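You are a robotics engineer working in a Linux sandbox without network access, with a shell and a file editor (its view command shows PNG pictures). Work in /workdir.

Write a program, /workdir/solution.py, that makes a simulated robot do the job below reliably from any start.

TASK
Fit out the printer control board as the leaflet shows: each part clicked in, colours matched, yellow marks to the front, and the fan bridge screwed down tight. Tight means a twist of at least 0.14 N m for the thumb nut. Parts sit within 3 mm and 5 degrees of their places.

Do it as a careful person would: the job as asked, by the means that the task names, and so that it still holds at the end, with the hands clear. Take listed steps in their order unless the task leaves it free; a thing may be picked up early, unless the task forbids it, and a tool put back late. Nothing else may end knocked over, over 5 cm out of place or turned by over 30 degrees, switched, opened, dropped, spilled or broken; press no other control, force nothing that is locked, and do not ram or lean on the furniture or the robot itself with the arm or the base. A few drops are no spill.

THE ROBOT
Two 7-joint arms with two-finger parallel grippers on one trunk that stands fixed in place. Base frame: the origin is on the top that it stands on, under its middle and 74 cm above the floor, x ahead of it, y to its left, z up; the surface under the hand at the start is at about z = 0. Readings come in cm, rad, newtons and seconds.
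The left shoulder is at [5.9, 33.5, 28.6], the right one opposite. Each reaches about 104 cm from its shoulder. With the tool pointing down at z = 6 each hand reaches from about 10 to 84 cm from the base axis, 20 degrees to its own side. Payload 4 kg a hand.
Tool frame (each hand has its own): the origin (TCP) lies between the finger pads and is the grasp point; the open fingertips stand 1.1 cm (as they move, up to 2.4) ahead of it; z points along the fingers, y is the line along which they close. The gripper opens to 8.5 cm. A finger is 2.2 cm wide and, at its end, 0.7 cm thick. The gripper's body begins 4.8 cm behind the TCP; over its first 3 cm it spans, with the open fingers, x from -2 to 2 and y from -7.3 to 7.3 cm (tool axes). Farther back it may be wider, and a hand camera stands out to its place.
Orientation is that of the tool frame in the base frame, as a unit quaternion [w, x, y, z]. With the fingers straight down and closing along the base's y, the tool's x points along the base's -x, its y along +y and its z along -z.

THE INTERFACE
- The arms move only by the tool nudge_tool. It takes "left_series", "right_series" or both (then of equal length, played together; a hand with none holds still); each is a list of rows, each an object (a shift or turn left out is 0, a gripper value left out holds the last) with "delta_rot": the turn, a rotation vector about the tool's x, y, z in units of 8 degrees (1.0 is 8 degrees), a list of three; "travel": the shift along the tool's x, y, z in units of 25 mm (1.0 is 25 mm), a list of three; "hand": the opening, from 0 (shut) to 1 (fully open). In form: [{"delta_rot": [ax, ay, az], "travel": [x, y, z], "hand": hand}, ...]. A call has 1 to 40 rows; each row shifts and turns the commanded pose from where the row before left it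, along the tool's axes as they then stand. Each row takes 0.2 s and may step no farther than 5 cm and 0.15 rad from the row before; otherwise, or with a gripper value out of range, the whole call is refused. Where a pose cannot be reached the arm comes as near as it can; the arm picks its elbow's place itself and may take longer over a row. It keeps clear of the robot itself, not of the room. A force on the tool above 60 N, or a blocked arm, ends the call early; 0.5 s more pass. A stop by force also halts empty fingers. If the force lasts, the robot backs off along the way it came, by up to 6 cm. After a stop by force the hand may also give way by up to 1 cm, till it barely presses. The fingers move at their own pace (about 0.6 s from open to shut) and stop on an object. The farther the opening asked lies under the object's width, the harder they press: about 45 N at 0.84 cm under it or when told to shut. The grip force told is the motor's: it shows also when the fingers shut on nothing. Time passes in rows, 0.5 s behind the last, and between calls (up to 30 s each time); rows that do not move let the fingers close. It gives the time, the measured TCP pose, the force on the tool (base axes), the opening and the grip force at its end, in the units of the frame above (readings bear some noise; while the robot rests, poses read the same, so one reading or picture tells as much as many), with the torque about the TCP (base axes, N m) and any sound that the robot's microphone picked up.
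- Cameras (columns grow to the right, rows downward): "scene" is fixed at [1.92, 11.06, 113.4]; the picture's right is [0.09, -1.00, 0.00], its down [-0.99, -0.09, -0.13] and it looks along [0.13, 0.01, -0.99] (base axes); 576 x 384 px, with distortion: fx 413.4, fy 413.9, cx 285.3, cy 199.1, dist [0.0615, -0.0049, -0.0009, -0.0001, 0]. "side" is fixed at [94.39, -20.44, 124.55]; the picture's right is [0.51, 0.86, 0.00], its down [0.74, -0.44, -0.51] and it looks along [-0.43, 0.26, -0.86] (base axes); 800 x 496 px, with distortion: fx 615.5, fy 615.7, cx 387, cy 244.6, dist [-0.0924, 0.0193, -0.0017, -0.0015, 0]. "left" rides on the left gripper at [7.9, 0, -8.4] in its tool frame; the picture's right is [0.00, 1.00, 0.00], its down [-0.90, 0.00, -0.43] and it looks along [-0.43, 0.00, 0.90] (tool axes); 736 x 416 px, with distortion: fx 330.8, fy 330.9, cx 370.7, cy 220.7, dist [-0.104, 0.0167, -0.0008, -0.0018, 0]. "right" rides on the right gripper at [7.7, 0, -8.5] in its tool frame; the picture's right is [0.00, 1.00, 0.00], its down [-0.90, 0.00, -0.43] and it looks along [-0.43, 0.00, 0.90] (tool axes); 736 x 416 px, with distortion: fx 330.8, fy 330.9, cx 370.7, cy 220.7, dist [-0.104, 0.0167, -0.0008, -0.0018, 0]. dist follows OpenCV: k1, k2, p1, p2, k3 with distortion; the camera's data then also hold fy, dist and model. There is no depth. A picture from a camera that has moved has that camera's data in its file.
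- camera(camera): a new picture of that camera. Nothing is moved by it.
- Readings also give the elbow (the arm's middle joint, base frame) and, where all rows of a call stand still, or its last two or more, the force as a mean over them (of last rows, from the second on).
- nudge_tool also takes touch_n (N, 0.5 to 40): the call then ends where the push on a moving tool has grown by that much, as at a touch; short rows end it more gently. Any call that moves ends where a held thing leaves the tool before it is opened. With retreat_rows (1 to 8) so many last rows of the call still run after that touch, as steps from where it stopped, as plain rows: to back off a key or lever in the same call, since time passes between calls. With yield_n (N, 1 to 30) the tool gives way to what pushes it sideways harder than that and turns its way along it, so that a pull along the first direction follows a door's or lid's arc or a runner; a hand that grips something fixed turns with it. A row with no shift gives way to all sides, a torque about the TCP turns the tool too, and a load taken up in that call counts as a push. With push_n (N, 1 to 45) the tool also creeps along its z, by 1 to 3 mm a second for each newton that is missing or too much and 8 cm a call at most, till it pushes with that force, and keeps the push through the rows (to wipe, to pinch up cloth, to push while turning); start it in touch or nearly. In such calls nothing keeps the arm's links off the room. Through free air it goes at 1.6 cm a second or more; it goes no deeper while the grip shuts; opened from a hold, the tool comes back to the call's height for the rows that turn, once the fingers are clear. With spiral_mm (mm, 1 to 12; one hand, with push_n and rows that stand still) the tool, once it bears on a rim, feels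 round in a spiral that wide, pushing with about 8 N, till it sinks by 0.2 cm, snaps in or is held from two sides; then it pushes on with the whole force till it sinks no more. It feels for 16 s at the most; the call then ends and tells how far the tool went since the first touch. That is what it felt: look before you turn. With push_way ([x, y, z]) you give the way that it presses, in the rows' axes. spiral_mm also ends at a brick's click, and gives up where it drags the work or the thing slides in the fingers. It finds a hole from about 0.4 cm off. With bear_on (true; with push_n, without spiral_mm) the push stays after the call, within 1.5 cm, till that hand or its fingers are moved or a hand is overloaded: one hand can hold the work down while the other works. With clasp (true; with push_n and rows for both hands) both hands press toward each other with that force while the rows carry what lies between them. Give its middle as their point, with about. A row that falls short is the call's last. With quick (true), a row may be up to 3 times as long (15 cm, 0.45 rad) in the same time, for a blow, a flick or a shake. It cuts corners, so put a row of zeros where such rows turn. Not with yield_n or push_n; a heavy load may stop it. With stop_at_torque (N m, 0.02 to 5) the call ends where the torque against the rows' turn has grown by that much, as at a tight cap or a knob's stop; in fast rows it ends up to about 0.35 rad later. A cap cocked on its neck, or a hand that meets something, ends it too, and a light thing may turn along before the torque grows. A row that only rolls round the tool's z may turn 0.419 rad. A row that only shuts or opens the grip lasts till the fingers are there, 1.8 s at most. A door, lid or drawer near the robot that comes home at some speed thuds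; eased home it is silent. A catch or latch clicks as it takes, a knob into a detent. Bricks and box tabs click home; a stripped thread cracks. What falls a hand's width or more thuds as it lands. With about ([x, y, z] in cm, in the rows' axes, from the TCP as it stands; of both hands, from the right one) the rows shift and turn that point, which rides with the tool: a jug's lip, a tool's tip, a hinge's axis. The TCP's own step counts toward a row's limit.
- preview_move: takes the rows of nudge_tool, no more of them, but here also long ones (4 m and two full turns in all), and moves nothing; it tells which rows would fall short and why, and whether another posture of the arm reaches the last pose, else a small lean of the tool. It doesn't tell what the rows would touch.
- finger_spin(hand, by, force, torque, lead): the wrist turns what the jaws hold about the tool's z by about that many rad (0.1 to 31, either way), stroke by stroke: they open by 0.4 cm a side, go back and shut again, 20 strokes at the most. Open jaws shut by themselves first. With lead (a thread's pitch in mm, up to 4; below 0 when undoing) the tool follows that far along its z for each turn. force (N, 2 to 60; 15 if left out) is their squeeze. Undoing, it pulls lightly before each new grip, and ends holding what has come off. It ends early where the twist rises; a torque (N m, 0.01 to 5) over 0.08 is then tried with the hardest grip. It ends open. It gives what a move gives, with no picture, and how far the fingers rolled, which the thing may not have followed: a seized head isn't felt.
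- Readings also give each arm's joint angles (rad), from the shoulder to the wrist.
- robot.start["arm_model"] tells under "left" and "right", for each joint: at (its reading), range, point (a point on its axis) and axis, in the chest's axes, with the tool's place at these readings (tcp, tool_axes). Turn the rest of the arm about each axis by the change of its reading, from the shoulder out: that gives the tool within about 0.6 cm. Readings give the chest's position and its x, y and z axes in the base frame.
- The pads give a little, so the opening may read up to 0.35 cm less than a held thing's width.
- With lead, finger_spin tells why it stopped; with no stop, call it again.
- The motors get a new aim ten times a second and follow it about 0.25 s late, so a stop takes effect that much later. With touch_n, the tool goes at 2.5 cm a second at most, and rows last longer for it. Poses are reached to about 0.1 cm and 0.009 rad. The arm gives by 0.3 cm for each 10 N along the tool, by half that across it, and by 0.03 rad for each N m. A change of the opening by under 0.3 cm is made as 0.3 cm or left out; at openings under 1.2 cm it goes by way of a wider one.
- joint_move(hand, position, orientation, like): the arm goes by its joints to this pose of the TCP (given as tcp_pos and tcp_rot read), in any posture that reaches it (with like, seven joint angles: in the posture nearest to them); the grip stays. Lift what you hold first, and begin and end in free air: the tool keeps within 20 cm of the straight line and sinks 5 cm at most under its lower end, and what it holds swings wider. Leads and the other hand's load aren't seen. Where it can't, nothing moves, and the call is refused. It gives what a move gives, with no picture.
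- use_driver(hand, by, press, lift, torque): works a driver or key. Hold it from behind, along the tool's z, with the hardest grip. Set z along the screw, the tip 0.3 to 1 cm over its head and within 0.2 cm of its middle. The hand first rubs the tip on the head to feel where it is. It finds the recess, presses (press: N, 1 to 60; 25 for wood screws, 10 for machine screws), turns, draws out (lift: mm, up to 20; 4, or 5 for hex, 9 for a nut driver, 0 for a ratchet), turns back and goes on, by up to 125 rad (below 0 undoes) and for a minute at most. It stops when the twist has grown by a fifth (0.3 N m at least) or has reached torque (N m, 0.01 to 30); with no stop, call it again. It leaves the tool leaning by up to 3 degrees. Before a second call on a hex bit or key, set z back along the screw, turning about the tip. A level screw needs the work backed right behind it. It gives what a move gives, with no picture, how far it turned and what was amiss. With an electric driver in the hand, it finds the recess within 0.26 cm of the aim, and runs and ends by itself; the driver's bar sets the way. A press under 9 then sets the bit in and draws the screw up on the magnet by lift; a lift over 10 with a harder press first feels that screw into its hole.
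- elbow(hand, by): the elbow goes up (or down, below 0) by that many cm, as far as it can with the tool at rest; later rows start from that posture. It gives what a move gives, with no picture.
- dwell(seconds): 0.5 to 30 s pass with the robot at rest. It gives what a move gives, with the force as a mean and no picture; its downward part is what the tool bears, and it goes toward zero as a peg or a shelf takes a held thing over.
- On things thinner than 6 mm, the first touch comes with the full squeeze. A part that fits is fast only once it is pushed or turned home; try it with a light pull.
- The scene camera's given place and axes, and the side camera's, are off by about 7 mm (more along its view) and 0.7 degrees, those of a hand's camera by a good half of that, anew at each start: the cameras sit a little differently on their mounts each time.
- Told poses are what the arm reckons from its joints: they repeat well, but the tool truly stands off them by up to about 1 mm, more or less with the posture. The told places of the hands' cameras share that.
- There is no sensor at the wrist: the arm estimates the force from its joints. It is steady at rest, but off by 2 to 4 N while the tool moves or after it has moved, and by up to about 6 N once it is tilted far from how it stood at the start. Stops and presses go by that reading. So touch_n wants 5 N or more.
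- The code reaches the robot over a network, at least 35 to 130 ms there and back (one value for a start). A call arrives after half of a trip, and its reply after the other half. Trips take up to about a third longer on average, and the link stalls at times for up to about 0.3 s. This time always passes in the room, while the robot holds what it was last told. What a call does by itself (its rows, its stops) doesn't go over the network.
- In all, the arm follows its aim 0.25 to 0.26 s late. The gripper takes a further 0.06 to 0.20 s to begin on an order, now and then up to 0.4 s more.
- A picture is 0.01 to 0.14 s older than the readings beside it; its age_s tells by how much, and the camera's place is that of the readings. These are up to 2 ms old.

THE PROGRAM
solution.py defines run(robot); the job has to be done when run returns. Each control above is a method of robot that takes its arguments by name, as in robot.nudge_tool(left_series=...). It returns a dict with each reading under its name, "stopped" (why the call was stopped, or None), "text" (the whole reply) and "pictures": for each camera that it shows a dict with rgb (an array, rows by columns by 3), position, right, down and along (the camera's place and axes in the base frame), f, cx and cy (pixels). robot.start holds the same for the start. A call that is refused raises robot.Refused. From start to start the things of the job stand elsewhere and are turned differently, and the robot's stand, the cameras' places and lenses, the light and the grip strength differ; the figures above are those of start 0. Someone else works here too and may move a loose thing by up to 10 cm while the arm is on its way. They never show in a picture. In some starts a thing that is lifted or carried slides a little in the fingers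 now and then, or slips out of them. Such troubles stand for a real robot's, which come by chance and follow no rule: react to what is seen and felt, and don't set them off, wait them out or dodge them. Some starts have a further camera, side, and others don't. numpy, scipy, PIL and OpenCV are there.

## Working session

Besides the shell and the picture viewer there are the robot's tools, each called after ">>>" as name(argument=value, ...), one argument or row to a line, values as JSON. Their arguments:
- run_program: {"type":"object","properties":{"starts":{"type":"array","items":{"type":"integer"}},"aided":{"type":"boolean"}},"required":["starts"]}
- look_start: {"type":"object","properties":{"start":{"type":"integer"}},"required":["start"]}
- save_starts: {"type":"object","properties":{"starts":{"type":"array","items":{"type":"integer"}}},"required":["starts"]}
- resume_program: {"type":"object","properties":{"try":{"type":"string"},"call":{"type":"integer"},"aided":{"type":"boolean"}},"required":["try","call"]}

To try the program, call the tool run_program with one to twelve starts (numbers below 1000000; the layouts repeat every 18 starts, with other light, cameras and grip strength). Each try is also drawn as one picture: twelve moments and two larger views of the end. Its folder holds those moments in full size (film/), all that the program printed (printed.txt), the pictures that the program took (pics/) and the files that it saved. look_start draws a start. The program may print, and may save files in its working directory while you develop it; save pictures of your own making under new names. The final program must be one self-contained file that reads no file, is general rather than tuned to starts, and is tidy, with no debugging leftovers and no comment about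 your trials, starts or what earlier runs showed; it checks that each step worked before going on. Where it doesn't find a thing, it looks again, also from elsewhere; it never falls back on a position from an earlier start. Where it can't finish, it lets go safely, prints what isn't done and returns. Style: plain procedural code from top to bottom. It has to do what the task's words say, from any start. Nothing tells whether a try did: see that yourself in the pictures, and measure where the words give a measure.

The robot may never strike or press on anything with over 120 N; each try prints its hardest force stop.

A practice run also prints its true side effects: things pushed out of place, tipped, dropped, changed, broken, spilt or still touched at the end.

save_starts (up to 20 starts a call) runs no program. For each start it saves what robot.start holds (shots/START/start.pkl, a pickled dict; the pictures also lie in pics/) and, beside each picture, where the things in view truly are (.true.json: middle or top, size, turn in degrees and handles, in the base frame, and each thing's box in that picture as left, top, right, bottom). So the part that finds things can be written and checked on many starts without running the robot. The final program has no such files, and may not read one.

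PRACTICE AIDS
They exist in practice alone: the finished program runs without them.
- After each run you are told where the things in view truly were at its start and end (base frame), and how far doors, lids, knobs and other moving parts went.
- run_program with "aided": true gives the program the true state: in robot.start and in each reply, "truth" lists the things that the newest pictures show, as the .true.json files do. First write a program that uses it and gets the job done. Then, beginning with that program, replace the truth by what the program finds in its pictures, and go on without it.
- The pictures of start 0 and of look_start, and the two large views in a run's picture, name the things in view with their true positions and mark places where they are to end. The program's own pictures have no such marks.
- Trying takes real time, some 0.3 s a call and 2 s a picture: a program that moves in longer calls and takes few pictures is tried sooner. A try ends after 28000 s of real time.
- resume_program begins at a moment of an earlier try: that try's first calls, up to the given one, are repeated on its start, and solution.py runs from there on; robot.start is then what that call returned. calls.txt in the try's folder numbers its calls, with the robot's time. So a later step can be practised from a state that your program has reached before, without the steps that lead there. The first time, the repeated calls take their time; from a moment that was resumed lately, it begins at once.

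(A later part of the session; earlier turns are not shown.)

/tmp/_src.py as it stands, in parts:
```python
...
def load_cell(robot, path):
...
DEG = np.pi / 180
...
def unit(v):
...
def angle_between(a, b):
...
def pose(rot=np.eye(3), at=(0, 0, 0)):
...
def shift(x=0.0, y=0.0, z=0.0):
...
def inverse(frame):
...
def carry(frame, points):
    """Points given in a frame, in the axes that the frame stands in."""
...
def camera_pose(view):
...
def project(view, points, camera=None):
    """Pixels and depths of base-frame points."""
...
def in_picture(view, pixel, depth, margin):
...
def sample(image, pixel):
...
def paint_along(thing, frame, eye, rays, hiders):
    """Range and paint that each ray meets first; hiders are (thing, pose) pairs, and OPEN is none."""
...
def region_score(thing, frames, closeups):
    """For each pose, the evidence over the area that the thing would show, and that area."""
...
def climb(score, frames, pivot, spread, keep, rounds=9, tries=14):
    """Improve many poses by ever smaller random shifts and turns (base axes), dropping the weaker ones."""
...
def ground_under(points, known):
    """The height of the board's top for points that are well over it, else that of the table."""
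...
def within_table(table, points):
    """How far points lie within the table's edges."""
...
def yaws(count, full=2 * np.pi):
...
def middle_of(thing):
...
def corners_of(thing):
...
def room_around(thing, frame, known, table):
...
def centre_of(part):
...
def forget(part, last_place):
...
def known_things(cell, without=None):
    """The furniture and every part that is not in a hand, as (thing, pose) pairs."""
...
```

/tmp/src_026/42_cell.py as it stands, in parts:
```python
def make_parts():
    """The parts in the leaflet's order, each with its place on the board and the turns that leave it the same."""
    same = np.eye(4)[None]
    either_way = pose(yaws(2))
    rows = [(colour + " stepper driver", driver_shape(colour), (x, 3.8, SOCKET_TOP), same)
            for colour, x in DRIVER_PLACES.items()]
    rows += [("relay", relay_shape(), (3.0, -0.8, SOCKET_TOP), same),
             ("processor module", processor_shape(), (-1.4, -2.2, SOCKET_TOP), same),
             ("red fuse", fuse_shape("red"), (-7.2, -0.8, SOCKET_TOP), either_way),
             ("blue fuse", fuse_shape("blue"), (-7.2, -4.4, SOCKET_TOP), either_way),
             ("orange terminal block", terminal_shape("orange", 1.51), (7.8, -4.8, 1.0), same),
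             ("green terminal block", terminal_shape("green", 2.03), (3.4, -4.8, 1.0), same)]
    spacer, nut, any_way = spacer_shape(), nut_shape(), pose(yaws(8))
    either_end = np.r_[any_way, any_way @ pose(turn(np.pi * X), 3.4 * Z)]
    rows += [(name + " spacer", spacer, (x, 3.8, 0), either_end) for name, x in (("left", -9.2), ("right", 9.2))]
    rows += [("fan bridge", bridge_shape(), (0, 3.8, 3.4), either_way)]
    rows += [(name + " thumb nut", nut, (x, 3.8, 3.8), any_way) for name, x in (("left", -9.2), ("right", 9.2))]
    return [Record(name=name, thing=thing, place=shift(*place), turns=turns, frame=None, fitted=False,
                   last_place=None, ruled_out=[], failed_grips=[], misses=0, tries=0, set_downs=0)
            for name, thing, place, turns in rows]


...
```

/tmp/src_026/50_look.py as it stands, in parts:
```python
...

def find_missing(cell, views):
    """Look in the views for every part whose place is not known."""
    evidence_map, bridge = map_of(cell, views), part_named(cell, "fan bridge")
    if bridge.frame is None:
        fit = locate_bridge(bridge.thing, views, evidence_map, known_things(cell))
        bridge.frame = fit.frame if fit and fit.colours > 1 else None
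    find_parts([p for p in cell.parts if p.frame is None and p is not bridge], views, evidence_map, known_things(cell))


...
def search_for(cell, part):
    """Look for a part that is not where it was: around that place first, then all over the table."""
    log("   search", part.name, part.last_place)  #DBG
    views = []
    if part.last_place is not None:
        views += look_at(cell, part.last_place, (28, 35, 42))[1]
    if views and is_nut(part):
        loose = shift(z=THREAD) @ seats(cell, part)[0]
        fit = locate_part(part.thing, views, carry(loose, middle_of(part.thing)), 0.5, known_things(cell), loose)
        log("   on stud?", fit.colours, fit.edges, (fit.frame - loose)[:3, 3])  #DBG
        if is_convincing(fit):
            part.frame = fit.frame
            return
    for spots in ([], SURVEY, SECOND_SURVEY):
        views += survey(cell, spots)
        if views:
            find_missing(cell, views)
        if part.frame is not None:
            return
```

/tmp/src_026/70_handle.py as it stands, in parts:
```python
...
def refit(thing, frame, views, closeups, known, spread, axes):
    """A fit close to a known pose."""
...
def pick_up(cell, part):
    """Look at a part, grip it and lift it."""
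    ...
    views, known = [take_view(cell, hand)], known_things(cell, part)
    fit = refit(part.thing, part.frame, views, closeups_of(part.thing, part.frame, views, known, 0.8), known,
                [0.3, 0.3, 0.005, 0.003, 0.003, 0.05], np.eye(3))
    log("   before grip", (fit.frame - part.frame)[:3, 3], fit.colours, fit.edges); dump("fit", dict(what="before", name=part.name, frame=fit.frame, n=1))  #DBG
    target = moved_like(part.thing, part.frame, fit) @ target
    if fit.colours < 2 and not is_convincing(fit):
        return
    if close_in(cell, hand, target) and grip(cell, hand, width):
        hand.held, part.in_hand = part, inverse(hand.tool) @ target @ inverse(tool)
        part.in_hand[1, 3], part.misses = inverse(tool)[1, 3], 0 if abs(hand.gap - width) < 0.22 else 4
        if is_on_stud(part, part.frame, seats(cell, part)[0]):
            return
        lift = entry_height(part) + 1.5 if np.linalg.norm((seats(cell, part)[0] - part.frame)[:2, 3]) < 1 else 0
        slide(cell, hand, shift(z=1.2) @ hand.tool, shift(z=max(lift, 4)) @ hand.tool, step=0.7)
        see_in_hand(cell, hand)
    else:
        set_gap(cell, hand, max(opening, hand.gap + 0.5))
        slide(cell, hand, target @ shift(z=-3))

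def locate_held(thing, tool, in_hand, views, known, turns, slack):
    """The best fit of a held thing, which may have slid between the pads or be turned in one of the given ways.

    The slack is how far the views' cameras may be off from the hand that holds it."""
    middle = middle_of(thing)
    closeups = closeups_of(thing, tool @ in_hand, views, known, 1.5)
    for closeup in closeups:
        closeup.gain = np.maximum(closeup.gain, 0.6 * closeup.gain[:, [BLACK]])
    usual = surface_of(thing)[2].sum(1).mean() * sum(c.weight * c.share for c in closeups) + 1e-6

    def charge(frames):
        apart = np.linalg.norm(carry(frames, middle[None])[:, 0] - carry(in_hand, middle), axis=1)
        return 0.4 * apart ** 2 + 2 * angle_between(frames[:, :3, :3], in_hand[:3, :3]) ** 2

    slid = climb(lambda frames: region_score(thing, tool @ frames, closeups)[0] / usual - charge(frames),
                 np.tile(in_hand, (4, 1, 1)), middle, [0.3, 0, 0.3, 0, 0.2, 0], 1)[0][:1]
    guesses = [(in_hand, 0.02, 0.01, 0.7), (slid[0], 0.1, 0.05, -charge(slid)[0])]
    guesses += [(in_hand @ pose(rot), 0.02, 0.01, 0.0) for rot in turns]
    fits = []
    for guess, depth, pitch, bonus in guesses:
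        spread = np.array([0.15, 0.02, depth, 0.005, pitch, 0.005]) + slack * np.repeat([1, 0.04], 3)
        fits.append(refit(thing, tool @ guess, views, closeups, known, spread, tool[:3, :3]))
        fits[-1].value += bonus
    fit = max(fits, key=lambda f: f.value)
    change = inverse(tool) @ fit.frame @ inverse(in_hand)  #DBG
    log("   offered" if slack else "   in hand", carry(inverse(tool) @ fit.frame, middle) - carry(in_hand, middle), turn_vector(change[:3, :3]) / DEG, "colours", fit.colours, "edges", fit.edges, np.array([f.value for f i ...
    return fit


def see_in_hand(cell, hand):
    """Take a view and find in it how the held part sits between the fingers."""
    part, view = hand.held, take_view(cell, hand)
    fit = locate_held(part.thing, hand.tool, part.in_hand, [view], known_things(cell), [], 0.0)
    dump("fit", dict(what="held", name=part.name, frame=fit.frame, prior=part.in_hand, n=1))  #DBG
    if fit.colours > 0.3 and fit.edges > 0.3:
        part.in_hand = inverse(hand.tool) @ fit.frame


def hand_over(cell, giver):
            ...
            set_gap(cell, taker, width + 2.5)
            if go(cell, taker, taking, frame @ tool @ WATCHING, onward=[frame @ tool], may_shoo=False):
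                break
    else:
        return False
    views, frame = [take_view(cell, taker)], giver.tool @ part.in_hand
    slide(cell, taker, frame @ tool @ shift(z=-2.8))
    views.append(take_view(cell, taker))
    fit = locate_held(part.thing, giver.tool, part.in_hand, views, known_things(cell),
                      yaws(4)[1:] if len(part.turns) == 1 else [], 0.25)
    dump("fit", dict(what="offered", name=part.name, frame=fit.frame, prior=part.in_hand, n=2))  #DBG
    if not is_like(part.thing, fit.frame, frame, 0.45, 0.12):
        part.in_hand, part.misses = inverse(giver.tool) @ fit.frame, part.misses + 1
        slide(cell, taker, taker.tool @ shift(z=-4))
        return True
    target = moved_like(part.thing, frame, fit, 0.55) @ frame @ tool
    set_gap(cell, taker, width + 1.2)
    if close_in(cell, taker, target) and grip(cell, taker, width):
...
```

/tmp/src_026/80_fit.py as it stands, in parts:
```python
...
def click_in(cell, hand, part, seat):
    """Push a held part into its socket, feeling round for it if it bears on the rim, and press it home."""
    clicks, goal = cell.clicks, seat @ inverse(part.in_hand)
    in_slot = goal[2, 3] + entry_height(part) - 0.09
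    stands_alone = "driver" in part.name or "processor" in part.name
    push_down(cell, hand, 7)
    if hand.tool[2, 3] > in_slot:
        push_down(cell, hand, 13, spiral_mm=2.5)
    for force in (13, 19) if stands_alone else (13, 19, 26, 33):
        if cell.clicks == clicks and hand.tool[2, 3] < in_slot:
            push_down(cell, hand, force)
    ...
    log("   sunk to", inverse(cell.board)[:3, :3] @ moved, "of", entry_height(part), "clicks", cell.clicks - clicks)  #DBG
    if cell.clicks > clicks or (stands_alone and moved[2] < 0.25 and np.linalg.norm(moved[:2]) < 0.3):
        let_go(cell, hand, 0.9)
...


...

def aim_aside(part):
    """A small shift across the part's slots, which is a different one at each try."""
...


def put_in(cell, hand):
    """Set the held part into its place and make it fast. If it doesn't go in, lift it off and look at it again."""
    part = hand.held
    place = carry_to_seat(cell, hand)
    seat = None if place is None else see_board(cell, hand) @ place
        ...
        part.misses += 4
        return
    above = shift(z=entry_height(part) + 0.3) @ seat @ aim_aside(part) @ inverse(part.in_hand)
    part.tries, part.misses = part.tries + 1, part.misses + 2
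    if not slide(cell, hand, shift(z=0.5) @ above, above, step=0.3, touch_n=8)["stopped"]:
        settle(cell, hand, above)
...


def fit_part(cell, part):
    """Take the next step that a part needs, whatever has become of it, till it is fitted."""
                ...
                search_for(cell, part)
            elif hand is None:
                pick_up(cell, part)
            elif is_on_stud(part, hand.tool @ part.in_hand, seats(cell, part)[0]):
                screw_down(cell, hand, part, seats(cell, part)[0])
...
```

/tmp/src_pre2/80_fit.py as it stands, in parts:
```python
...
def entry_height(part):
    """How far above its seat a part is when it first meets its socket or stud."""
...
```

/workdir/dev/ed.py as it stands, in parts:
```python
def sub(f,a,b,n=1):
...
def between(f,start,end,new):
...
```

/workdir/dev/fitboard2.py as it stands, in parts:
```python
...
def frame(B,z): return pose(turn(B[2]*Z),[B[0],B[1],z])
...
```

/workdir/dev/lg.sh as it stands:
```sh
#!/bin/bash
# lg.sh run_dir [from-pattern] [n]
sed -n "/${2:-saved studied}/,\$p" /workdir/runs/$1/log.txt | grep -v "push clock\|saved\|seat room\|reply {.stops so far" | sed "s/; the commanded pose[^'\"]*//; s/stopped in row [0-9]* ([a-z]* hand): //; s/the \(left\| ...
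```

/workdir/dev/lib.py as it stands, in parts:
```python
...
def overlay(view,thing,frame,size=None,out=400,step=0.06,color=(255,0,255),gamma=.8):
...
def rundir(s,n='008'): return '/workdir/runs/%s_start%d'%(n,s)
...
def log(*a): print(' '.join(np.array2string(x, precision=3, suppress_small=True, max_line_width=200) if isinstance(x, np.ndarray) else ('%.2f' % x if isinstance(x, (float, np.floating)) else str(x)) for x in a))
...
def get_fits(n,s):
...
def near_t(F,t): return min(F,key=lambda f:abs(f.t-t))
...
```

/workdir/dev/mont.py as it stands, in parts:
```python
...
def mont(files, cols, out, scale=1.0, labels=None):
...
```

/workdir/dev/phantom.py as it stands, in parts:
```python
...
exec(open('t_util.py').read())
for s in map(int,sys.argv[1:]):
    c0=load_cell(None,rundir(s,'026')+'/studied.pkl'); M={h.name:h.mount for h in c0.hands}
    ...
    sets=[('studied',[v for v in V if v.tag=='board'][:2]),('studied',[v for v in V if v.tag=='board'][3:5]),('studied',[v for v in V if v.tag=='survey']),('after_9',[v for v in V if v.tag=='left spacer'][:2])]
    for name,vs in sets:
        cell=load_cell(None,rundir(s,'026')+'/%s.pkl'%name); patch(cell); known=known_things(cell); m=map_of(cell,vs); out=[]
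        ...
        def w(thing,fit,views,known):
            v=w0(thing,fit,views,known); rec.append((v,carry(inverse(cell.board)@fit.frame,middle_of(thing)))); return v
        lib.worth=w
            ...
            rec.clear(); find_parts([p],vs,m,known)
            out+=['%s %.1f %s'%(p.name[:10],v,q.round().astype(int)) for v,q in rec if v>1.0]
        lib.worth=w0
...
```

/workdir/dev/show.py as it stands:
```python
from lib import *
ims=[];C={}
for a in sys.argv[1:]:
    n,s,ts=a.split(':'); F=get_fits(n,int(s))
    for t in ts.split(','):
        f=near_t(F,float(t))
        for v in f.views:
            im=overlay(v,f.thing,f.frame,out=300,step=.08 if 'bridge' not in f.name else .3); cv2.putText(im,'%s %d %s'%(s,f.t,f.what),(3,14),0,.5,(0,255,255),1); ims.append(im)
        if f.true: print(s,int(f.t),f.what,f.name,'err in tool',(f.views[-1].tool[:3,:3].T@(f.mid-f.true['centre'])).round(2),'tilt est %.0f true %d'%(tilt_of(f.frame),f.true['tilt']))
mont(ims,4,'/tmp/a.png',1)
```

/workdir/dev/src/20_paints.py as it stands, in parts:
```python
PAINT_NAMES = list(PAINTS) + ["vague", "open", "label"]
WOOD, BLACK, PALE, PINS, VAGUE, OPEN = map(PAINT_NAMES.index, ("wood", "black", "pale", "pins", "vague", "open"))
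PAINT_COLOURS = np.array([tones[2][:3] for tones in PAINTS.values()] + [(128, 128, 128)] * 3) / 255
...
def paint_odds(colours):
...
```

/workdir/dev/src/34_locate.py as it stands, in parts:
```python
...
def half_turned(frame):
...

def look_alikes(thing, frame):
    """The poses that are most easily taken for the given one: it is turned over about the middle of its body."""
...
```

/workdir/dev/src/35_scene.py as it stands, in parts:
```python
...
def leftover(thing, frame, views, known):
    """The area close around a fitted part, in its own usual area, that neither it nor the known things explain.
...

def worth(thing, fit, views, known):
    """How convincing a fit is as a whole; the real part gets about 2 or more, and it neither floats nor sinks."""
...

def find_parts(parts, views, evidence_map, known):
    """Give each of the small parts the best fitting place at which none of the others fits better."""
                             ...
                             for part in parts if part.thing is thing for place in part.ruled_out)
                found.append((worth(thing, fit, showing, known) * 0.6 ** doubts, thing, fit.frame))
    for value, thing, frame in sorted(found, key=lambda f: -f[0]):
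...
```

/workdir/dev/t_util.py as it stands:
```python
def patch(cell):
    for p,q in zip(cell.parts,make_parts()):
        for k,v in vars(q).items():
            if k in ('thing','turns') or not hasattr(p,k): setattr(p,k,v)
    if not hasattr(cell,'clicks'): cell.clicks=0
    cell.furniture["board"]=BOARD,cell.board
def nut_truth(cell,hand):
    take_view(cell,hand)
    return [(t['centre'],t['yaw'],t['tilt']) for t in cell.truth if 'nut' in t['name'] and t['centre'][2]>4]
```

```bash
cd /workdir/dev; export OMP_NUM_THREADS=1 PYTHONPATH=.:$PYTHONPATH; python3 - <<'E'
s=open('phantom.py').read()
s=s.replace("rec.append((v,carry(inverse(cell.board)@fit.frame,middle_of(thing))))","c=carry(fit.frame,middle_of(thing)); rec.append((v,c,'in %.0f room %.1f c%.1f e%.1f'%(within_table(cell.table,c),room_around(thing,fit.frame,known,True),fit.colours,fit.edges))); v>2 and IM.append(label(overlay(views[0],thing,fit.frame,size=90,out=200),'%d %s %.1f'%(s,p.name[:8],v)))")
s=s.replace("out+=['%s %.1f %s'%(p.name[:10],v,q.round().astype(int)) for v,q in rec if v>1.0]","out+=['%s %.1f %s %s'%(p.name[:10],v,q.round().astype(int),t) for v,q,t in rec if v>2.0]")
s=s.replace("for s in map","IM=[]\ndef label(im,t): cv2.putText(im,t,(3,14),0,.45,(0,255,255),1); return im\nfor s in map")
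s=s.replace("    for name,vs in sets:","    for name,vs in sets[2:]:")
s+="mont(IM,7,'/workdir/viz/ph_%s.png'%sys.argv[1],1)\n"
open('phantom.py','w').write(s)
E
(python3 phantom.py 140 142 143 144 > /tmp/pa.txt 2>&1 &); timeout 570 python3 phantom.py 146 148 149 150; sleep 8; cat /tmp/pa.txt; python3 -c "
import cv2,numpy as np
a,b=[cv2.imread('/workdir/viz/ph_%d.png'%k) for k in (140,146)]; cv2.imwrite('/workdir/viz/ph.png',np.vstack([a,b]))"
```

```text
146 studied survey blue stepp 4.3 [22 83  2] in 2 room 0.5 c1.7 e0.7; white step 4.1 [ 9 30  2] in 13 room -1.4 c1.0 e0.9
146 after_9 left spacer 
148 studied survey white step 2.5 [10 31  3] in 19 room -1.8 c0.7 e0.8; relay 2.6 [ 0 -4  2] in 9 room -1.4 c0.5 e1.0; relay 2.7 [2 4 3] in 11 room -1.4 c0.7 e0.7
148 after_9 left spacer 
149 studied survey white step 2.3 [  9 -30   3] in 14 room -2.0 c0.9 e0.5; white step 2.7 [ 9 30  3] in 13 room -1.4 c1.1 e0.5; relay 6.4 [ -5 -10   1] in -1 room 0.0 c1.6 e0.7; left space 2.0 [-4 39  3] in 1 room 0.9 c1.5 e0.3
149 after_9 left spacer white step 3.8 [ 10 -36   1] in 15 room -0.5 c1.7 e0.6
150 studied survey blue stepp 4.8 [22 83  2] in 3 room 0.5 c2.2 e0.3; relay 10.4 [-6 -3  2] in -1 room 0.2 c2.0 e1.0; left space 2.9 [-5 19  1] in -1 room -0.0 c2.5 e0.0
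150 after_9 left spacer relay 2.0 [ 4 -3  2] in 9 room -0.5 c1.6 e0.0; relay 2.4 [ 3 -4  3] in 7 room -1.0 c2.0 e0.0
140 studied survey relay 3.1 [3 4 3] in 23 room -1.5 c0.9 e0.6; orange ter 3.4 [-2 31  2] in 1 room 0.6 c3.8 e0.0; left space 3.1 [-2 31  2] in 0 room 0.7 c3.4 e0.0
140 after_9 left spacer left space 2.4 [-3 32  3] in -0 room 1.1 c2.1 e0.3
142 studied survey white step 3.6 [ 9 30  2] in 19 room -1.6 c0.9 e0.9; relay 3.4 [-11  54   1] in -1 room 0.2 c0.7 e1.0
142 after_9 left spacer white step 3.6 [11 35  2] in 21 room -0.3 c1.7 e0.4
143 studied survey relay 3.4 [66 -5  1] in -1 room -0.0 c1.2 e0.4; relay 5.5 [67 48  2] in -2 room 0.8 c1.5 e0.9; relay 5.9 [ 1 -5  3] in 11 room -1.5 c1.1 e0.9; relay 2.2 [66 -2  1] in -1 room -0.0 c1.0 e0.3
143 after_9 left spacer 
144 studied survey white step 2.5 [ 9 30  2] in 14 room -1.4 c1.0 e0.5; relay 4.2 [-5 -4  3] in -1 room 0.3 c1.9 e0.3; relay 10.6 [  9 -48   2] in -1 room 0.5 c2.0 e1.0; left space 2.4 [-6 20  1] in -1 room 0.0 c2.1 e0.0
144 after_9 left spacer relay 11.5 [ -5 -46   2] in -0 room 0.3 c2.2 e1.0
```

View /workdir/viz/ph.png

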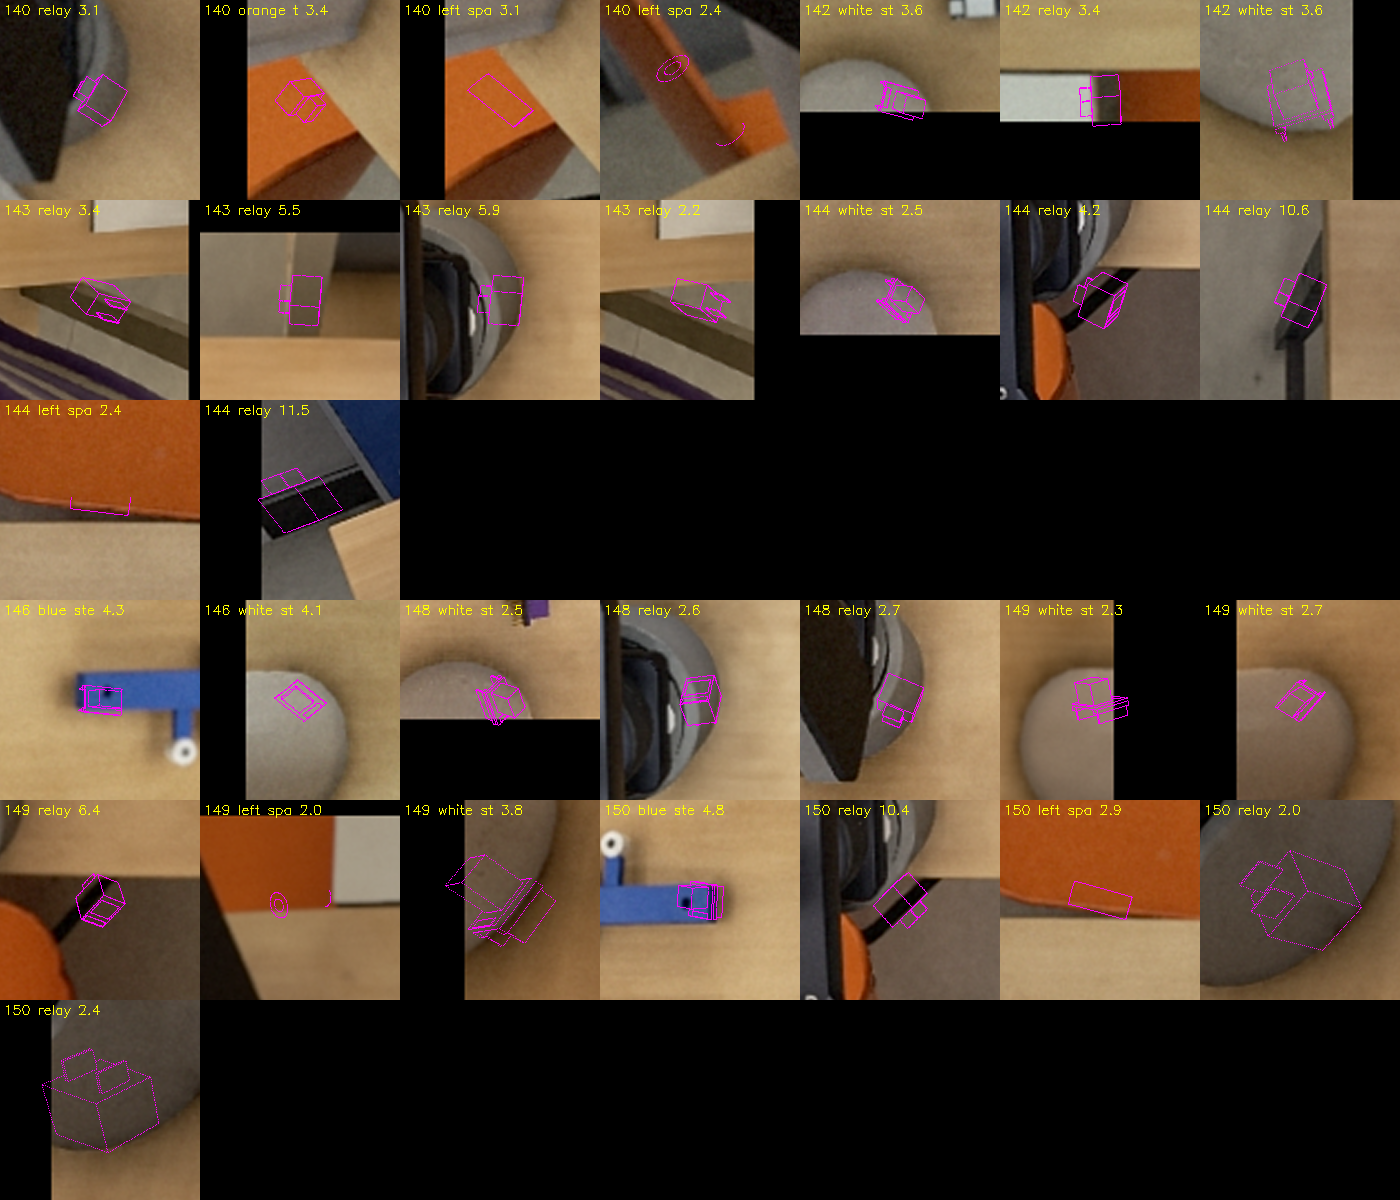

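```bash
cd /workdir/dev; export OMP_NUM_THREADS=1 PYTHONPATH=.:$PYTHONPATH; cat > /tmp/e.py <<'E'
from ed import *
between('35_scene.py','def worth','def find_parts','''def worth(thing, fit, views, known, table):
    """How convincing a fit is as a whole; the real part gets about 2 or more.

    It lies within the table's edges, and it neither floats nor sinks into anything."""
    centre, room = carry(fit.frame, middle_of(thing)), room_around(thing, fit.frame, known, True)
    lowest = carry(fit.frame, corners_of(thing))[:, 2].min() - ground_under(centre, known)
    rests = np.clip(min(1.5 - room, 2 + 2 * room, 2.5 + 4 * lowest, within_table(table, centre) / 4), 0, 1)
    return fit.amount * (0.3 + fit.edges) * max(0.0, 1 - leftover(thing, fit.frame, views, known)) * rests


''')
sub('35_scene.py','def find_parts(parts, views, evidence_map, known):','def find_parts(parts, views, evidence_map, known, table):')
sub('35_scene.py','worth(thing, fit, showing, known)','worth(thing, fit, showing, known, table)')
sub('50_look.py','''    find_parts([p for p in cell.parts if p.frame is None and p is not bridge], views, evidence_map, known_things(cell))''','''    missing = [part for part in cell.parts if part.frame is None and part is not bridge]
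    find_parts(missing, views, evidence_map, known_things(cell), cell.table)''')
E
python3 /tmp/e.py; W=200 ./lg.sh 026_start146 "==== orange" 22; grep -h "looked\|offered\|in hand" /workdir/runs/026_start146/log.txt | tail -0; python3 - <<'E'
from lib import *
F=get_fits('026',146)
print([(int(f.t),f.what) for f in F if 'orange' in f.name])
E
```

```text
[1070] ==== orange terminal block
[1076] looked right 2 [ 53.47 -14.35 0.7 ] tilt 90.00 colours 3.21 edges 0.62
[1076] pick plan right value 6.72 hold 0.61 bite 0.84 direct 0.00 pass 2.66 w 1.33 2.43 lean 0.00 jaw [-1. -0. -0.] way [ 0. 1. -0.] 8
[1084] before grip [0.03 0. 0. ] 3.02 0.48
[1091] grip right 1.32 for 1.33
[1094] in hand [-0.12 0. 0. ] [ 0. 0.03 -0. ] colours 1.93 edges 0.63 [3.58 3.33]
[1094] hand-over plan bite [0.91 0.91 0.91] w [1.51 1.51 1.4 ] [6.29 5.69 5.69] 25 [ 51.98 -18.2 5.95] tip z [0. 0. 0.46] jaw [-1. -0. 0.]
[1107] offered [ 0.26 0.11 -0.09] [ 0.1 -0.92 -0.49] colours 0.78 edges 0.47 [2.18 1.49 1.61 1.97 1.51]
[1115] grip left 1.55 for 1.51
[1118] in hand [-0.09 -0.02 -0. ] [-0.05 0.07 -0.04] colours 1.36 edges 0.27 [2.47 1.69]
[1140] board seen [ 0.01 -0.04 0.01] [-0. -0. 0.04] 0.48
[1145] push 8 {} sank 0.30 [-1.2 0. 8.5]
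[1145] gauge -0.08 at [ 5.7 -2.9 0.81]
[1151] push 7 {} sank 0.86 [0.4 0.2 1.1]
[1153] push 13 {} sank 0.14 [-0.3 3. 12.7]
[1155] reply {'heard': 'snap'}
[1155] push 19 {} sank 0.11 [-1.7 4.6 20.4]
[1155] sunk to [-0.03 0.08 -0.01] of 0.81 clicks 1
[1162] reply {'stopped': "the force on the tool changed by as much as was asked's line, as far along as the tool got"}
[1164] push 20 {} sank 0.02 [-1.9 3.3 20.3]
[1164] pressed [-0.01 0.03 -0.01] [-1.9 3.3 20.3] 1
[1166] ==== green terminal block
[(1075, 'looked'), (1083, 'before'), (1093, 'held'), (1107, 'offered'), (1117, 'held')]
```

```bash
cd /workdir/dev; export OMP_NUM_THREADS=1 PYTHONPATH=.:$PYTHONPATH; python3 show.py 026:146:1075,1083,1093,1107,1117; cp /tmp/a.png /workdir/viz/a1.png
```

```text
(no output)
```

View /workdir/viz/a1.png

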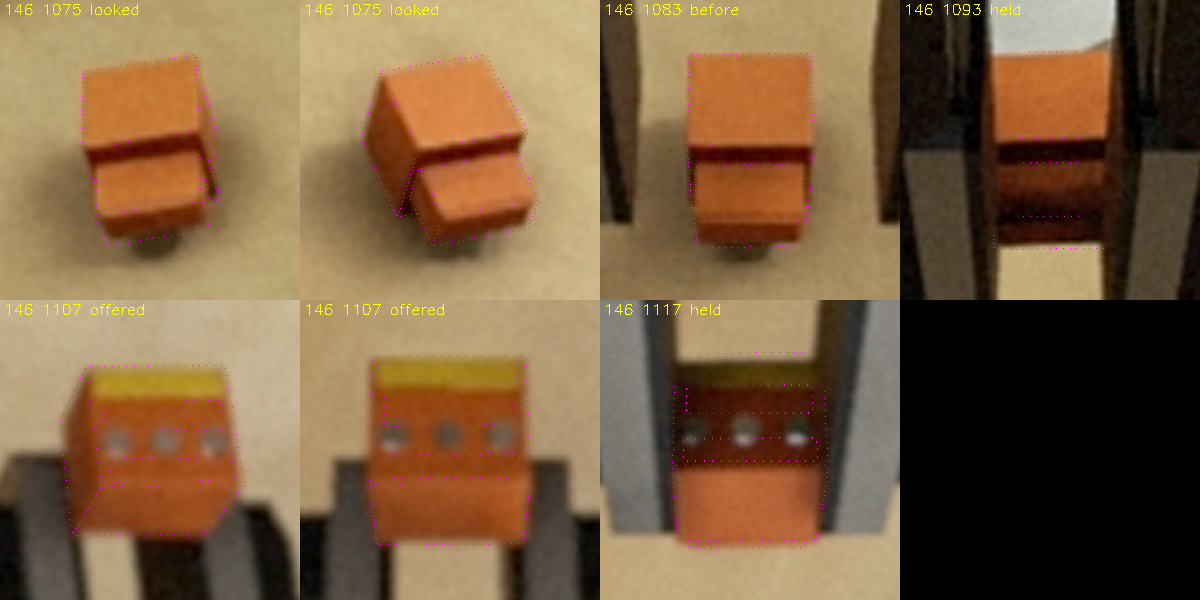

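```bash
cd /workdir/dev; export OMP_NUM_THREADS=1 PYTHONPATH=.:$PYTHONPATH; cat > /tmp/e.py <<'E'
from ed import *
sub('20_paints.py','''WOOD, BLACK, PALE, PINS, VAGUE, OPEN = map(PAINT_NAMES.index, ("wood", "black", "pale", "pins", "vague", "open"))''','''WOOD, BLACK, YELLOW, PALE, PINS, VAGUE, OPEN = map(
    PAINT_NAMES.index, ("wood", "black", "yellow", "pale", "pins", "vague", "open"))''')
sub('34_locate.py','def look_alikes','''def mark_seen(thing, frame, views):
    """How much more like yellow than like its body a thing looks where its mark should be; 0 if that is hidden."""
    mark, contrasts = thing.paint == YELLOW, []
    points = carry(frame, thing.middle[mark] + thing.half[mark] * (np.outer(np.linspace(-0.8, 0.8, 9), X) + Z))
    for view in views:
        eye, (pixel, depth) = camera_pose(view)[:3, 3], project(view, points)
        shown = in_picture(view, pixel, depth, 1) & (unit(eye - points) @ frame[:3, 2] > 0.3) & \\
            (paint_along(thing, frame, eye, unit(points - eye), view.hiders)[1] == YELLOW)
        odds = paint_odds(sample(view.image, pixel[None])[0] * view.gain)[shown]
        odds = np.log(odds + 0.1 * odds[:, VAGUE, None])
        contrasts += list(odds[:, YELLOW] - odds[:, thing.paint[0]])
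    return sum(contrasts) / (len(contrasts) + 3)


def look_alikes''')
E
python3 /tmp/e.py; python3 mkfits.py 019; cat > /tmp/mk.py <<'E'
from lib import *
import collections
R=collections.defaultdict(list)
for p in sorted(glob.glob('/tmp/fits/0[12][96]_*.pkl')):
    n,s=os.path.basename(p)[:-4].split('_')
    for f in get_fits(n,int(s)):
        if f.what in('offered','held','looked') and YELLOW in f.thing.paint:
            a,b=mark_seen(f.thing,f.frame,f.views),mark_seen(f.thing,half_turned(f.frame),f.views)
            top=f.views[-1].tool[:3,2]@f.frame[:3,2]<-0.8
            kind='driver' if 'driver' in f.name else f.name[:8]
            R[f.what+('top' if top else 'side'),kind].append((a,b,'%s:%s:%d'%(n,s,f.t)))
for k in sorted(R):
    v=R[k]; d=np.array([a-b for a,b,_ in v]); a=np.array([x[0] for x in v])
    print(k,len(v),'diff pct',np.percentile(d,[0,10,50]).round(1),'own',np.percentile(a,[0,10,50]).round(1),'unseen',(np.abs(d)<0.5).sum(),[(round(a,1),round(b,1),t) for a,b,t in v if a-b<-0.5][:6])
E
python3 /tmp/mk.py
```

```text
('heldside', 'driver') 107 diff pct [0. 0. 0.] own [0. 0. 0.] unseen 102 []
('heldside', 'green te') 31 diff pct [0. 0. 0.] own [0. 0. 0.] unseen 29 []
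('heldside', 'orange t') 26 diff pct [-6.5  0.   0. ] own [-3.3  0.   0. ] unseen 23 [(np.float32(-3.3), np.float32(3.1), '019:122:1166')]
('heldside', 'processo') 3 diff pct [0. 0. 0.] own [0. 0. 0.] unseen 3 []
('heldside', 'relay') 28 diff pct [0. 0. 0.] own [0. 0. 0.] unseen 20 []
('heldtop', 'driver') 99 diff pct [-0.1  0.3  2.5] own [0. 0. 0.] unseen 12 []
('heldtop', 'green te') 24 diff pct [1.8 2.4 5. ] own [-0.3  1.2  2.3] unseen 0 []
('heldtop', 'orange t') 25 diff pct [-3.6  1.7  5.6] own [-1.5  0.6  2.3] unseen 0 [(np.float32(-1.5), np.float32(2.1), '026:146:1117')]
('heldtop', 'processo') 39 diff pct [0.  3.3 4.2] own [0.  2.6 2.9] unseen 1 []
('heldtop', 'relay') 27 diff pct [4.6 4.7 6.1] own [1.  1.3 2.5] unseen 0 []
('lookedside', 'driver') 127 diff pct [-0.4  0.   0. ] own [-0.  0.  0.] unseen 95 []
('lookedside', 'green te') 31 diff pct [0. 0. 0.] own [0. 0. 0.] unseen 22 []
('lookedside', 'orange t') 28 diff pct [-0.  0.  0.] own [0. 0. 0.] unseen 25 []
('lookedside', 'processo') 4 diff pct [0. 0. 0.] own [0. 0. 0.] unseen 4 []
('lookedside', 'relay') 28 diff pct [0. 0. 6.] own [0.  0.  2.8] unseen 12 []
('lookedtop', 'driver') 7 diff pct [-0.7 -0.3  6.1] own [-2.2 -0.9  2.6] unseen 1 [(np.float32(-2.2), np.float32(-1.5), '026:145:1137')]
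('lookedtop', 'orange t') 2 diff pct [-0.7 -0.6 -0.3] own [0.7 0.7 0.9] unseen 1 [(np.float32(0.7), np.float32(1.4), '019:120:972')]
('lookedtop', 'processo') 33 diff pct [4.6 4.8 5.1] own [3.7 3.9 4.1] unseen 0 []
('lookedtop', 'relay') 11 diff pct [-0.1 -0.   7.2] own [0.  0.1 4.1] unseen 2 []
('offeredtop', 'driver') 100 diff pct [-0.   3.5  7. ] own [-2.7  0.1  3.5] unseen 1 []
('offeredtop', 'green te') 31 diff pct [5.9 6.4 7.4] own [3.1 3.3 3.6] unseen 0 []
('offeredtop', 'orange t') 34 diff pct [-8.1  6.9  7.6] own [-4.3  3.   3.4] unseen 0 [(np.float32(-4.3), np.float32(3.7), '026:146:1107')]
('offeredtop', 'processo') 3 diff pct [-1.2 -0.5  2.5] own [-2.2 -1.5  1.3] unseen 0 [(np.float32(-2.2), np.float32(-1.0), '019:132:647')]
('offeredtop', 'relay') 27 diff pct [-2.7 -2.4  7.3] own [-2.9 -2.7  3.2] unseen 0 [(np.float32(-2.7), np.float32(-0.3), '019:121:774'), (np.float32(-2.9), np.float32(-0.2), '019:121:792'), (np.float32(-2.8), np.float32(-0.2), '019:121:813'), (np.float32(-2.7), np.float32(-0.3), '019:121:832')]
```

```bash
cd /workdir/dev; for d in /workdir/runs/026_*; do echo -n "${d##*start}: "; sed '/saved studied/q' $d/log.txt | grep candidate | sed 's/^\[[ 0-9|]*\] *candidate //' | awk '{n=$1" "substr($2,1,4); for(i=1;i<=NF;i++) if($i ~ /^\[/){v=$(i-1);break}; printf "%s %s%s; ", n, v, ($NF=="spare"?"*":"")}'; echo; done | cut -c1-420
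```

```text
140: processor modu 13.73; green term 11.48; relay 10.5 10.50; orange term 9.48; red fuse 6.21; left spac 5.50; red step 5.30; blue fuse 5.18; white step 4.86; purple step 4.70; left spac 4.65; blue step 4.27; left thum 4.22; orange term 3.41*; orange term 3.35*; left thum 3.31; relay 3.10 3.10*; left spac 3.09*; relay 1.65 1.65*; red fuse 1.55*; 
141: processor modu 13.43; relay 9.84 9.84; orange term 9.31; left spac 7.82; white step 7.59; red step 7.34; left thum 7.10; green term 6.85; blue step 6.62; red fuse 6.47; left spac 6.30; blue fuse 5.11; left thum 3.59; orange term 3.16*; purple step 2.71; 
142: green term 12.47; processor modu 11.83; relay 9.56 9.56; left thum 8.02; orange term 7.99; left thum 7.88; purple step 7.39; red fuse 6.64; blue fuse 6.56; left spac 6.56; white step 5.47; left spac 4.65; red step 4.60; blue step 4.36; white step 3.61*; relay 1.91 1.91*; left spac 1.59*; 
143: processor modu 14.08; green term 12.06; relay 9.72 9.72; orange term 9.47; left thum 8.93; left thum 8.41; purple step 7.92; left spac 7.79; left spac 7.34; blue fuse 6.56; blue step 6.41; red step 6.39; red fuse 6.36; relay 5.52 5.52*; white step 4.65; relay 3.38 3.38*; 
144: processor modu 16.07; green term 15.27; relay 11.6 11.64; relay 10.6 10.62*; orange term 10.08; purple step 9.46; left thum 8.74; left thum 8.69; blue step 8.06; left spac 7.93; left spac 7.82; white step 7.33; red step 7.30; blue fuse 6.55; red fuse 6.36; relay 4.24 4.24*; white step 2.50*; red fuse 2.02*; blue step 1.51*; 
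145: processor modu 11.46; green term 10.35; relay 9.87 9.87; orange term 8.17; white step 8.15; purple step 8.07; relay 7.94 7.94*; left thum 7.35; red step 7.30; left spac 7.14; red fuse 6.65; blue step 6.36; left spac 6.08; blue fuse 5.87; left thum 4.61; relay 1.96 1.96*; processor modu 1.59*; 
146: processor modu 14.19; relay 9.62 9.62; green term 9.25; orange term 9.19; left spac 7.90; left thum 7.87; left thum 7.72; purple step 7.46; left spac 7.28; white step 6.90; red fuse 6.36; blue step 6.35; blue fuse 6.18; red step 4.98; blue step 4.26*; red step 2.43*; red step 2.30*; red fuse 1.74*; blue step 1.62*; 
147: green term 13.02; processor modu 11.78; relay 8.93 8.93; orange term 8.84; purple step 8.46; white step 8.41; red step 6.67; red fuse 6.65; blue step 6.42; left thum 6.16; left spac 6.03; blue fuse 5.80; left spac 4.71; left thum 3.70; left spac 3.17*; red step 2.51*; left spac 1.58*; red fuse 1.56*; purple step 1.53*; 
148: processor modu 14.52; green term 13.52; relay 11.6 11.68; orange term 9.40; red fuse 8.69; left spac 8.21; purple step 7.92; left thum 7.66; red step 7.50; blue step 6.47; blue fuse 6.31; white step 6.02; left spac 5.57; left thum 4.41; 
149: processor modu 11.93; purple step 9.78; relay 9.29 9.29; left thum 8.62; orange term 8.30; left thum 7.73; white step 7.72; red step 7.47; blue step 6.78; green term 6.14; left spac 5.89; left spac 5.19; red fuse 5.05; blue fuse 3.31; white step 2.25*; blue fuse 2.22*; red step 2.17*; red step 2.16*; blue step 2.16*; left spac 2.01*; orange term 1.93*; 
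150: processor modu 14.51; green term 13.34; relay 11.1 11.10; relay 10.3 10.39*; red step 8.91; purple step 8.84; left spac 7.99; left spac 7.68; orange term 7.64; red fuse 7.32; blue fuse 7.31; blue step 7.26; white step 6.57; left thum 6.11; blue step 4.75*; left spac 2.92*; left thum 2.37; orange term 1.83*; red step 1.59*; 
151: green term 13.07; processor modu 11.35; relay 10.1 10.16; orange term 9.68; left spac 8.16; left spac 7.83; left thum 7.45; red fuse 7.25; purple step 7.15; red step 6.83; blue step 6.68; blue fuse 6.04; white step 4.31; left thum 3.70; purple step 2.00*; red step 1.86*; blue step 1.63*; 
```

```bash
cd /workdir/dev; export OMP_NUM_THREADS=1 PYTHONPATH=.:$PYTHONPATH; cat > /tmp/e.py <<'E'
from ed import *
between('70_handle.py','def locate_held','    middle = middle_of(thing)\n    closeups','''def locate_held(part, tool, views, known, slack):
    """The best fit of a held part, which may have slid between the pads or have its yellow mark on another side.

    The slack is how far the views' cameras may be off from the hand that holds it."""
    thing, in_hand, marked = part.thing, part.in_hand, len(part.turns) == 1
''')
sub('70_handle.py','''    guesses += [(in_hand @ pose(rot), 0.02, 0.01, 0.0) for rot in turns]
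''','''    guesses += [(in_hand @ pose(rot), 0.02, 0.01, 0.0) for rot in yaws(4 if slack else 2)[1:] if marked]
''')
sub('70_handle.py','''        fits[-1].value += bonus
''','''        fits[-1].value += bonus + (0.5 * max(mark_seen(thing, fits[-1].frame, views), 0) if marked else 0)
''')
sub('70_handle.py','locate_held(part.thing, hand.tool, part.in_hand, [view], known_things(cell), [], 0.0)','locate_held(part, hand.tool, [view], known_things(cell), 0.0)')
sub('70_handle.py','''locate_held(part.thing, giver.tool, part.in_hand, views, known_things(cell),
                      yaws(4)[1:] if len(part.turns) == 1 else [], 0.25)''','''locate_held(part, giver.tool, views, known_things(cell), 0.25)''')
between('80_fit.py','def aim_aside','def put_in','''def across_slots(part):
    """The direction, in a part's frame, in which its pins are thin."""
    lowest = part.thing.half[(part.thing.middle - part.thing.half)[:, 2].argmin()]
    return X if lowest[0] < lowest[1] else Y


''')
sub('80_fit.py','''    part = hand.held
    place = carry_to_seat''','''    part = hand.held
    place = carry_to_seat''')
sub('80_fit.py','''    above = shift(z=entry_height(part) + 0.3) @ seat @ aim_aside(part) @ inverse(part.in_hand)
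    part.tries, part.misses = part.tries + 1, part.misses + 2
''','''    above = pose(at=part.aside + (entry_height(part) + 0.3) * Z) @ seat @ inverse(part.in_hand)
    part.misses += 2
''')
sub('80_fit.py','''    if cell.clicks > clicks or (stands_alone''','''    across = seat[:3, :3] @ across_slots(part)
    part.aside = -np.sign(moved @ across) * cell.random.uniform(0.03, 0.15) * across
    if cell.clicks > clicks or (stands_alone''')
sub('42_cell.py','misses=0, tries=0, set_downs=0)','misses=0, failed_picks=0, set_downs=0,\n                   aside=np.zeros(3))')
sub('80_fit.py','''            elif hand is None:
                pick_up(cell, part)
''','''            elif hand is None and part.failed_picks >= 4:
                doubt_place(part)
            elif hand is None:
                part.failed_picks += 1
                pick_up(cell, part)
''')
sub('80_fit.py','def fit_part','''def doubt_place(part):
    """What cannot be picked up may be something else: have the part searched for all over the table again."""
    part.ruled_out.append(centre_of(part))
    part.failed_picks = 0
    forget(part, None)


def fit_part''')
sub('70_handle.py','''        hand.held, part.in_hand = part, inverse(hand.tool) @ target @ inverse(tool)
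''','''        hand.held, part.in_hand, part.failed_picks = part, inverse(hand.tool) @ target @ inverse(tool), 0
''')
sub('50_look.py','''        if part.frame is not None:
            return
''' if False else '''            find_missing(cell, views)
        if part.frame is not None:
            return''','''            find_missing(cell, views)
        if part.frame is not None:
            return
    part.ruled_out = []''')
E
python3 /tmp/e.py; tail -5 src/50_look.py; cat > /tmp/lh.py <<'E'
from lib import *
import lib; lib.log=lambda *a: None
parts={p.name:p for p in make_parts()}; n_=0
for p in sorted(glob.glob('/tmp/fits/0[12][96]_*.pkl'))[int(sys.argv[1])::2]:
    n,s=os.path.basename(p)[:-4].split('_'); cell=load_cell(None,rundir(int(s),n)+'/studied.pkl'); known=list(cell.furniture.values()); F=get_fits(n,int(s))
    for i,f in enumerate(F):
        if f.what in('offered','held') and YELLOW in f.thing.paint:
            part=parts[f.name]; part.in_hand=f.prior
            tool=f.views[0].tool if f.what=='held' else [h for h in f.views[0].hiders][1][1]
            fit=locate_held(part,tool,f.views,known,0.25*(f.what=='offered')); n_+=1
            a=angle_between(fit.frame[:3,:3],f.frame[:3,:3])/DEG
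            if a>20: print(n,s,int(f.t),f.what,f.name,'turned %.0f'%a,'c %.1f e %.1f'%(fit.colours,fit.edges),'vs prior %.0f'%(angle_between(fit.frame[:3,:3],(tool@f.prior)[:3,:3])/DEG),flush=True)
print(n_)
E
(python3 /tmp/lh.py 0 > /tmp/l0.txt 2>&1 &); python3 /tmp/lh.py 1; sleep 10; cat /tmp/l0.txt
```

```text
        if views:
            find_missing(cell, views)
        if part.frame is not None:
            return
    part.ruled_out = []
019 122 1166 held orange terminal block turned 180 c 2.5 e 0.5 vs prior 180
288
026 146 1117 held orange terminal block turned 180 c 1.9 e 0.3 vs prior 180
```

```bash
cd /workdir/dev; export OMP_NUM_THREADS=1 PYTHONPATH=.:$PYTHONPATH; sleep 10; cat /tmp/l0.txt; cat > /tmp/l1.py <<'E'
from lib import *
import lib
parts={p.name:p for p in make_parts()}
cell=load_cell(None,rundir(146,'026')+'/studied.pkl'); known=list(cell.furniture.values()); f=near_t(get_fits('026',146),1107)
part=parts[f.name]; part.in_hand=f.prior; m0=mark_seen; ims=[]
def m(t,fr,v):
    r=m0(t,fr,v); print('mark',r); ims.extend(overlay(x,t,fr,out=250) for x in v); return r
lib.mark_seen=m
locate_held(part,f.views[0].hiders[1][1],f.views,known,.25); mont(ims,4,'/workdir/viz/a2.png',1)
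E
python3 /tmp/l1.py
```

```text
026 146 1117 held orange terminal block turned 180 c 1.9 e 0.3 vs prior 180
316
mark -4.3294964
mark -4.3321214
mark -0.31211412
mark 0.11344021
mark -0.51179266
   offered [ 0.263  0.108 -0.085] [ 0.097 -0.919 -0.493] colours 0.78 edges 0.47 [2.183 1.487 1.612 2.023 1.512]
```

View /workdir/viz/a2.png

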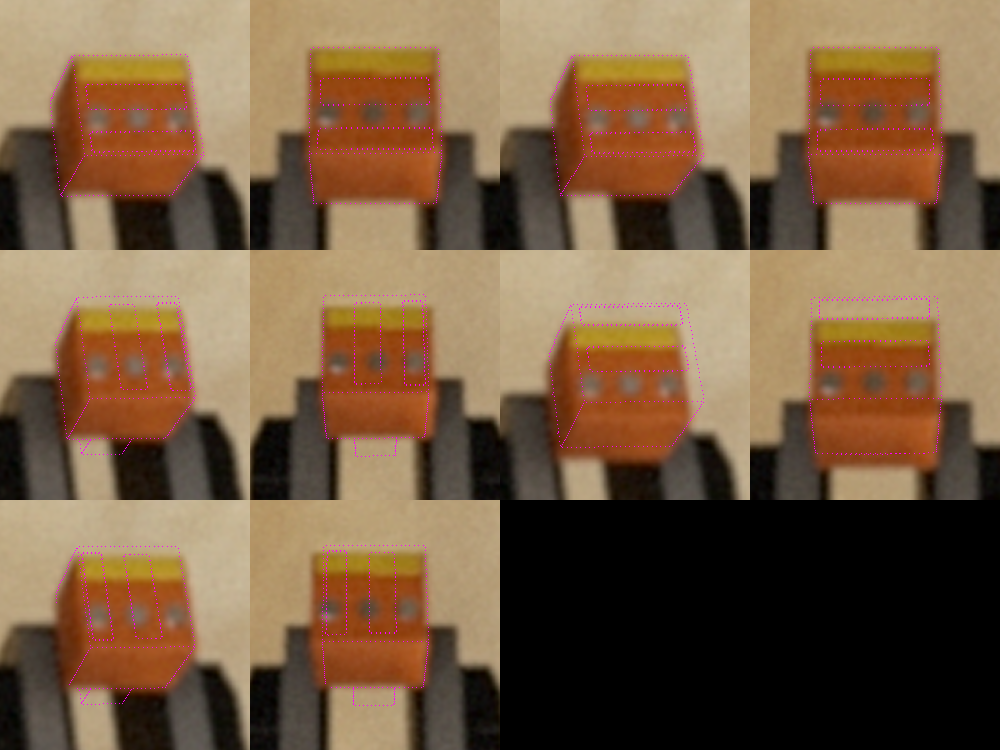

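```bash
cd /workdir/dev; export OMP_NUM_THREADS=1 PYTHONPATH=.:$PYTHONPATH; cat > /tmp/e.py <<'E'
from ed import *
between('70_handle.py','    slid = climb(','    change = inverse(tool)','''    def refined(frame, depth, pitch, bonus):
        spread = np.array([0.15, 0.02, depth, 0.005, pitch, 0.005]) + slack * np.repeat([1, 0.04], 3)
        fit = refit(thing, frame, views, closeups, known, spread, tool[:3, :3])
        fit.value += bonus + (0.5 * max(mark_seen(thing, fit.frame, views), 0) if marked else 0)
        return fit

    slid = climb(lambda frames: region_score(thing, tool @ frames, closeups)[0] / usual - charge(frames),
                 np.tile(in_hand, (4, 1, 1)), middle, [0.3, 0, 0.3, 0, 0.2, 0], 1)[0][:1]
    fits = [refined(tool @ in_hand, 0.02, 0.01, 0.7), refined(tool @ slid[0], 0.1, 0.05, -charge(slid)[0])]
    unturned = max(fits, key=lambda f: f.value).frame
    fits += [refined(unturned @ pose(rot), 0.02, 0.01, 0) for rot in yaws(4 if slack else 2)[1:] if marked]
    fit = max(fits, key=lambda f: f.value)
''')
E
python3 /tmp/e.py; (python3 /tmp/lh.py 0 > /tmp/l0.txt 2>&1 &); python3 /tmp/lh.py 1; sleep 25; cat /tmp/l0.txt
```

```text
019 122 1166 held orange terminal block turned 180 c 2.5 e 0.5 vs prior 180
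019 124 935 held orange terminal block turned 180 c 2.3 e 1.0 vs prior 180
019 127 1093 held orange terminal block turned 180 c 2.1 e 0.9 vs prior 180
026 141 795 held orange terminal block turned 180 c 3.4 e 0.8 vs prior 180
026 145 2002 held orange terminal block turned 180 c 1.4 e 0.7 vs prior 180
288
019 123 508 offered white stepper driver turned 89 c 1.1 e 0.4 vs prior 90
019 128 937 held orange terminal block turned 180 c 1.5 e 0.8 vs prior 180
019 130 953 held orange terminal block turned 180 c 1.9 e 0.9 vs prior 180
026 144 1000 held green terminal block turned 180 c 2.2 e 0.9 vs prior 180
026 146 1107 offered orange terminal block turned 180 c 2.1 e 0.7 vs prior 180
026 146 1117 held orange terminal block turned 180 c 1.9 e 0.3 vs prior 180
316
```

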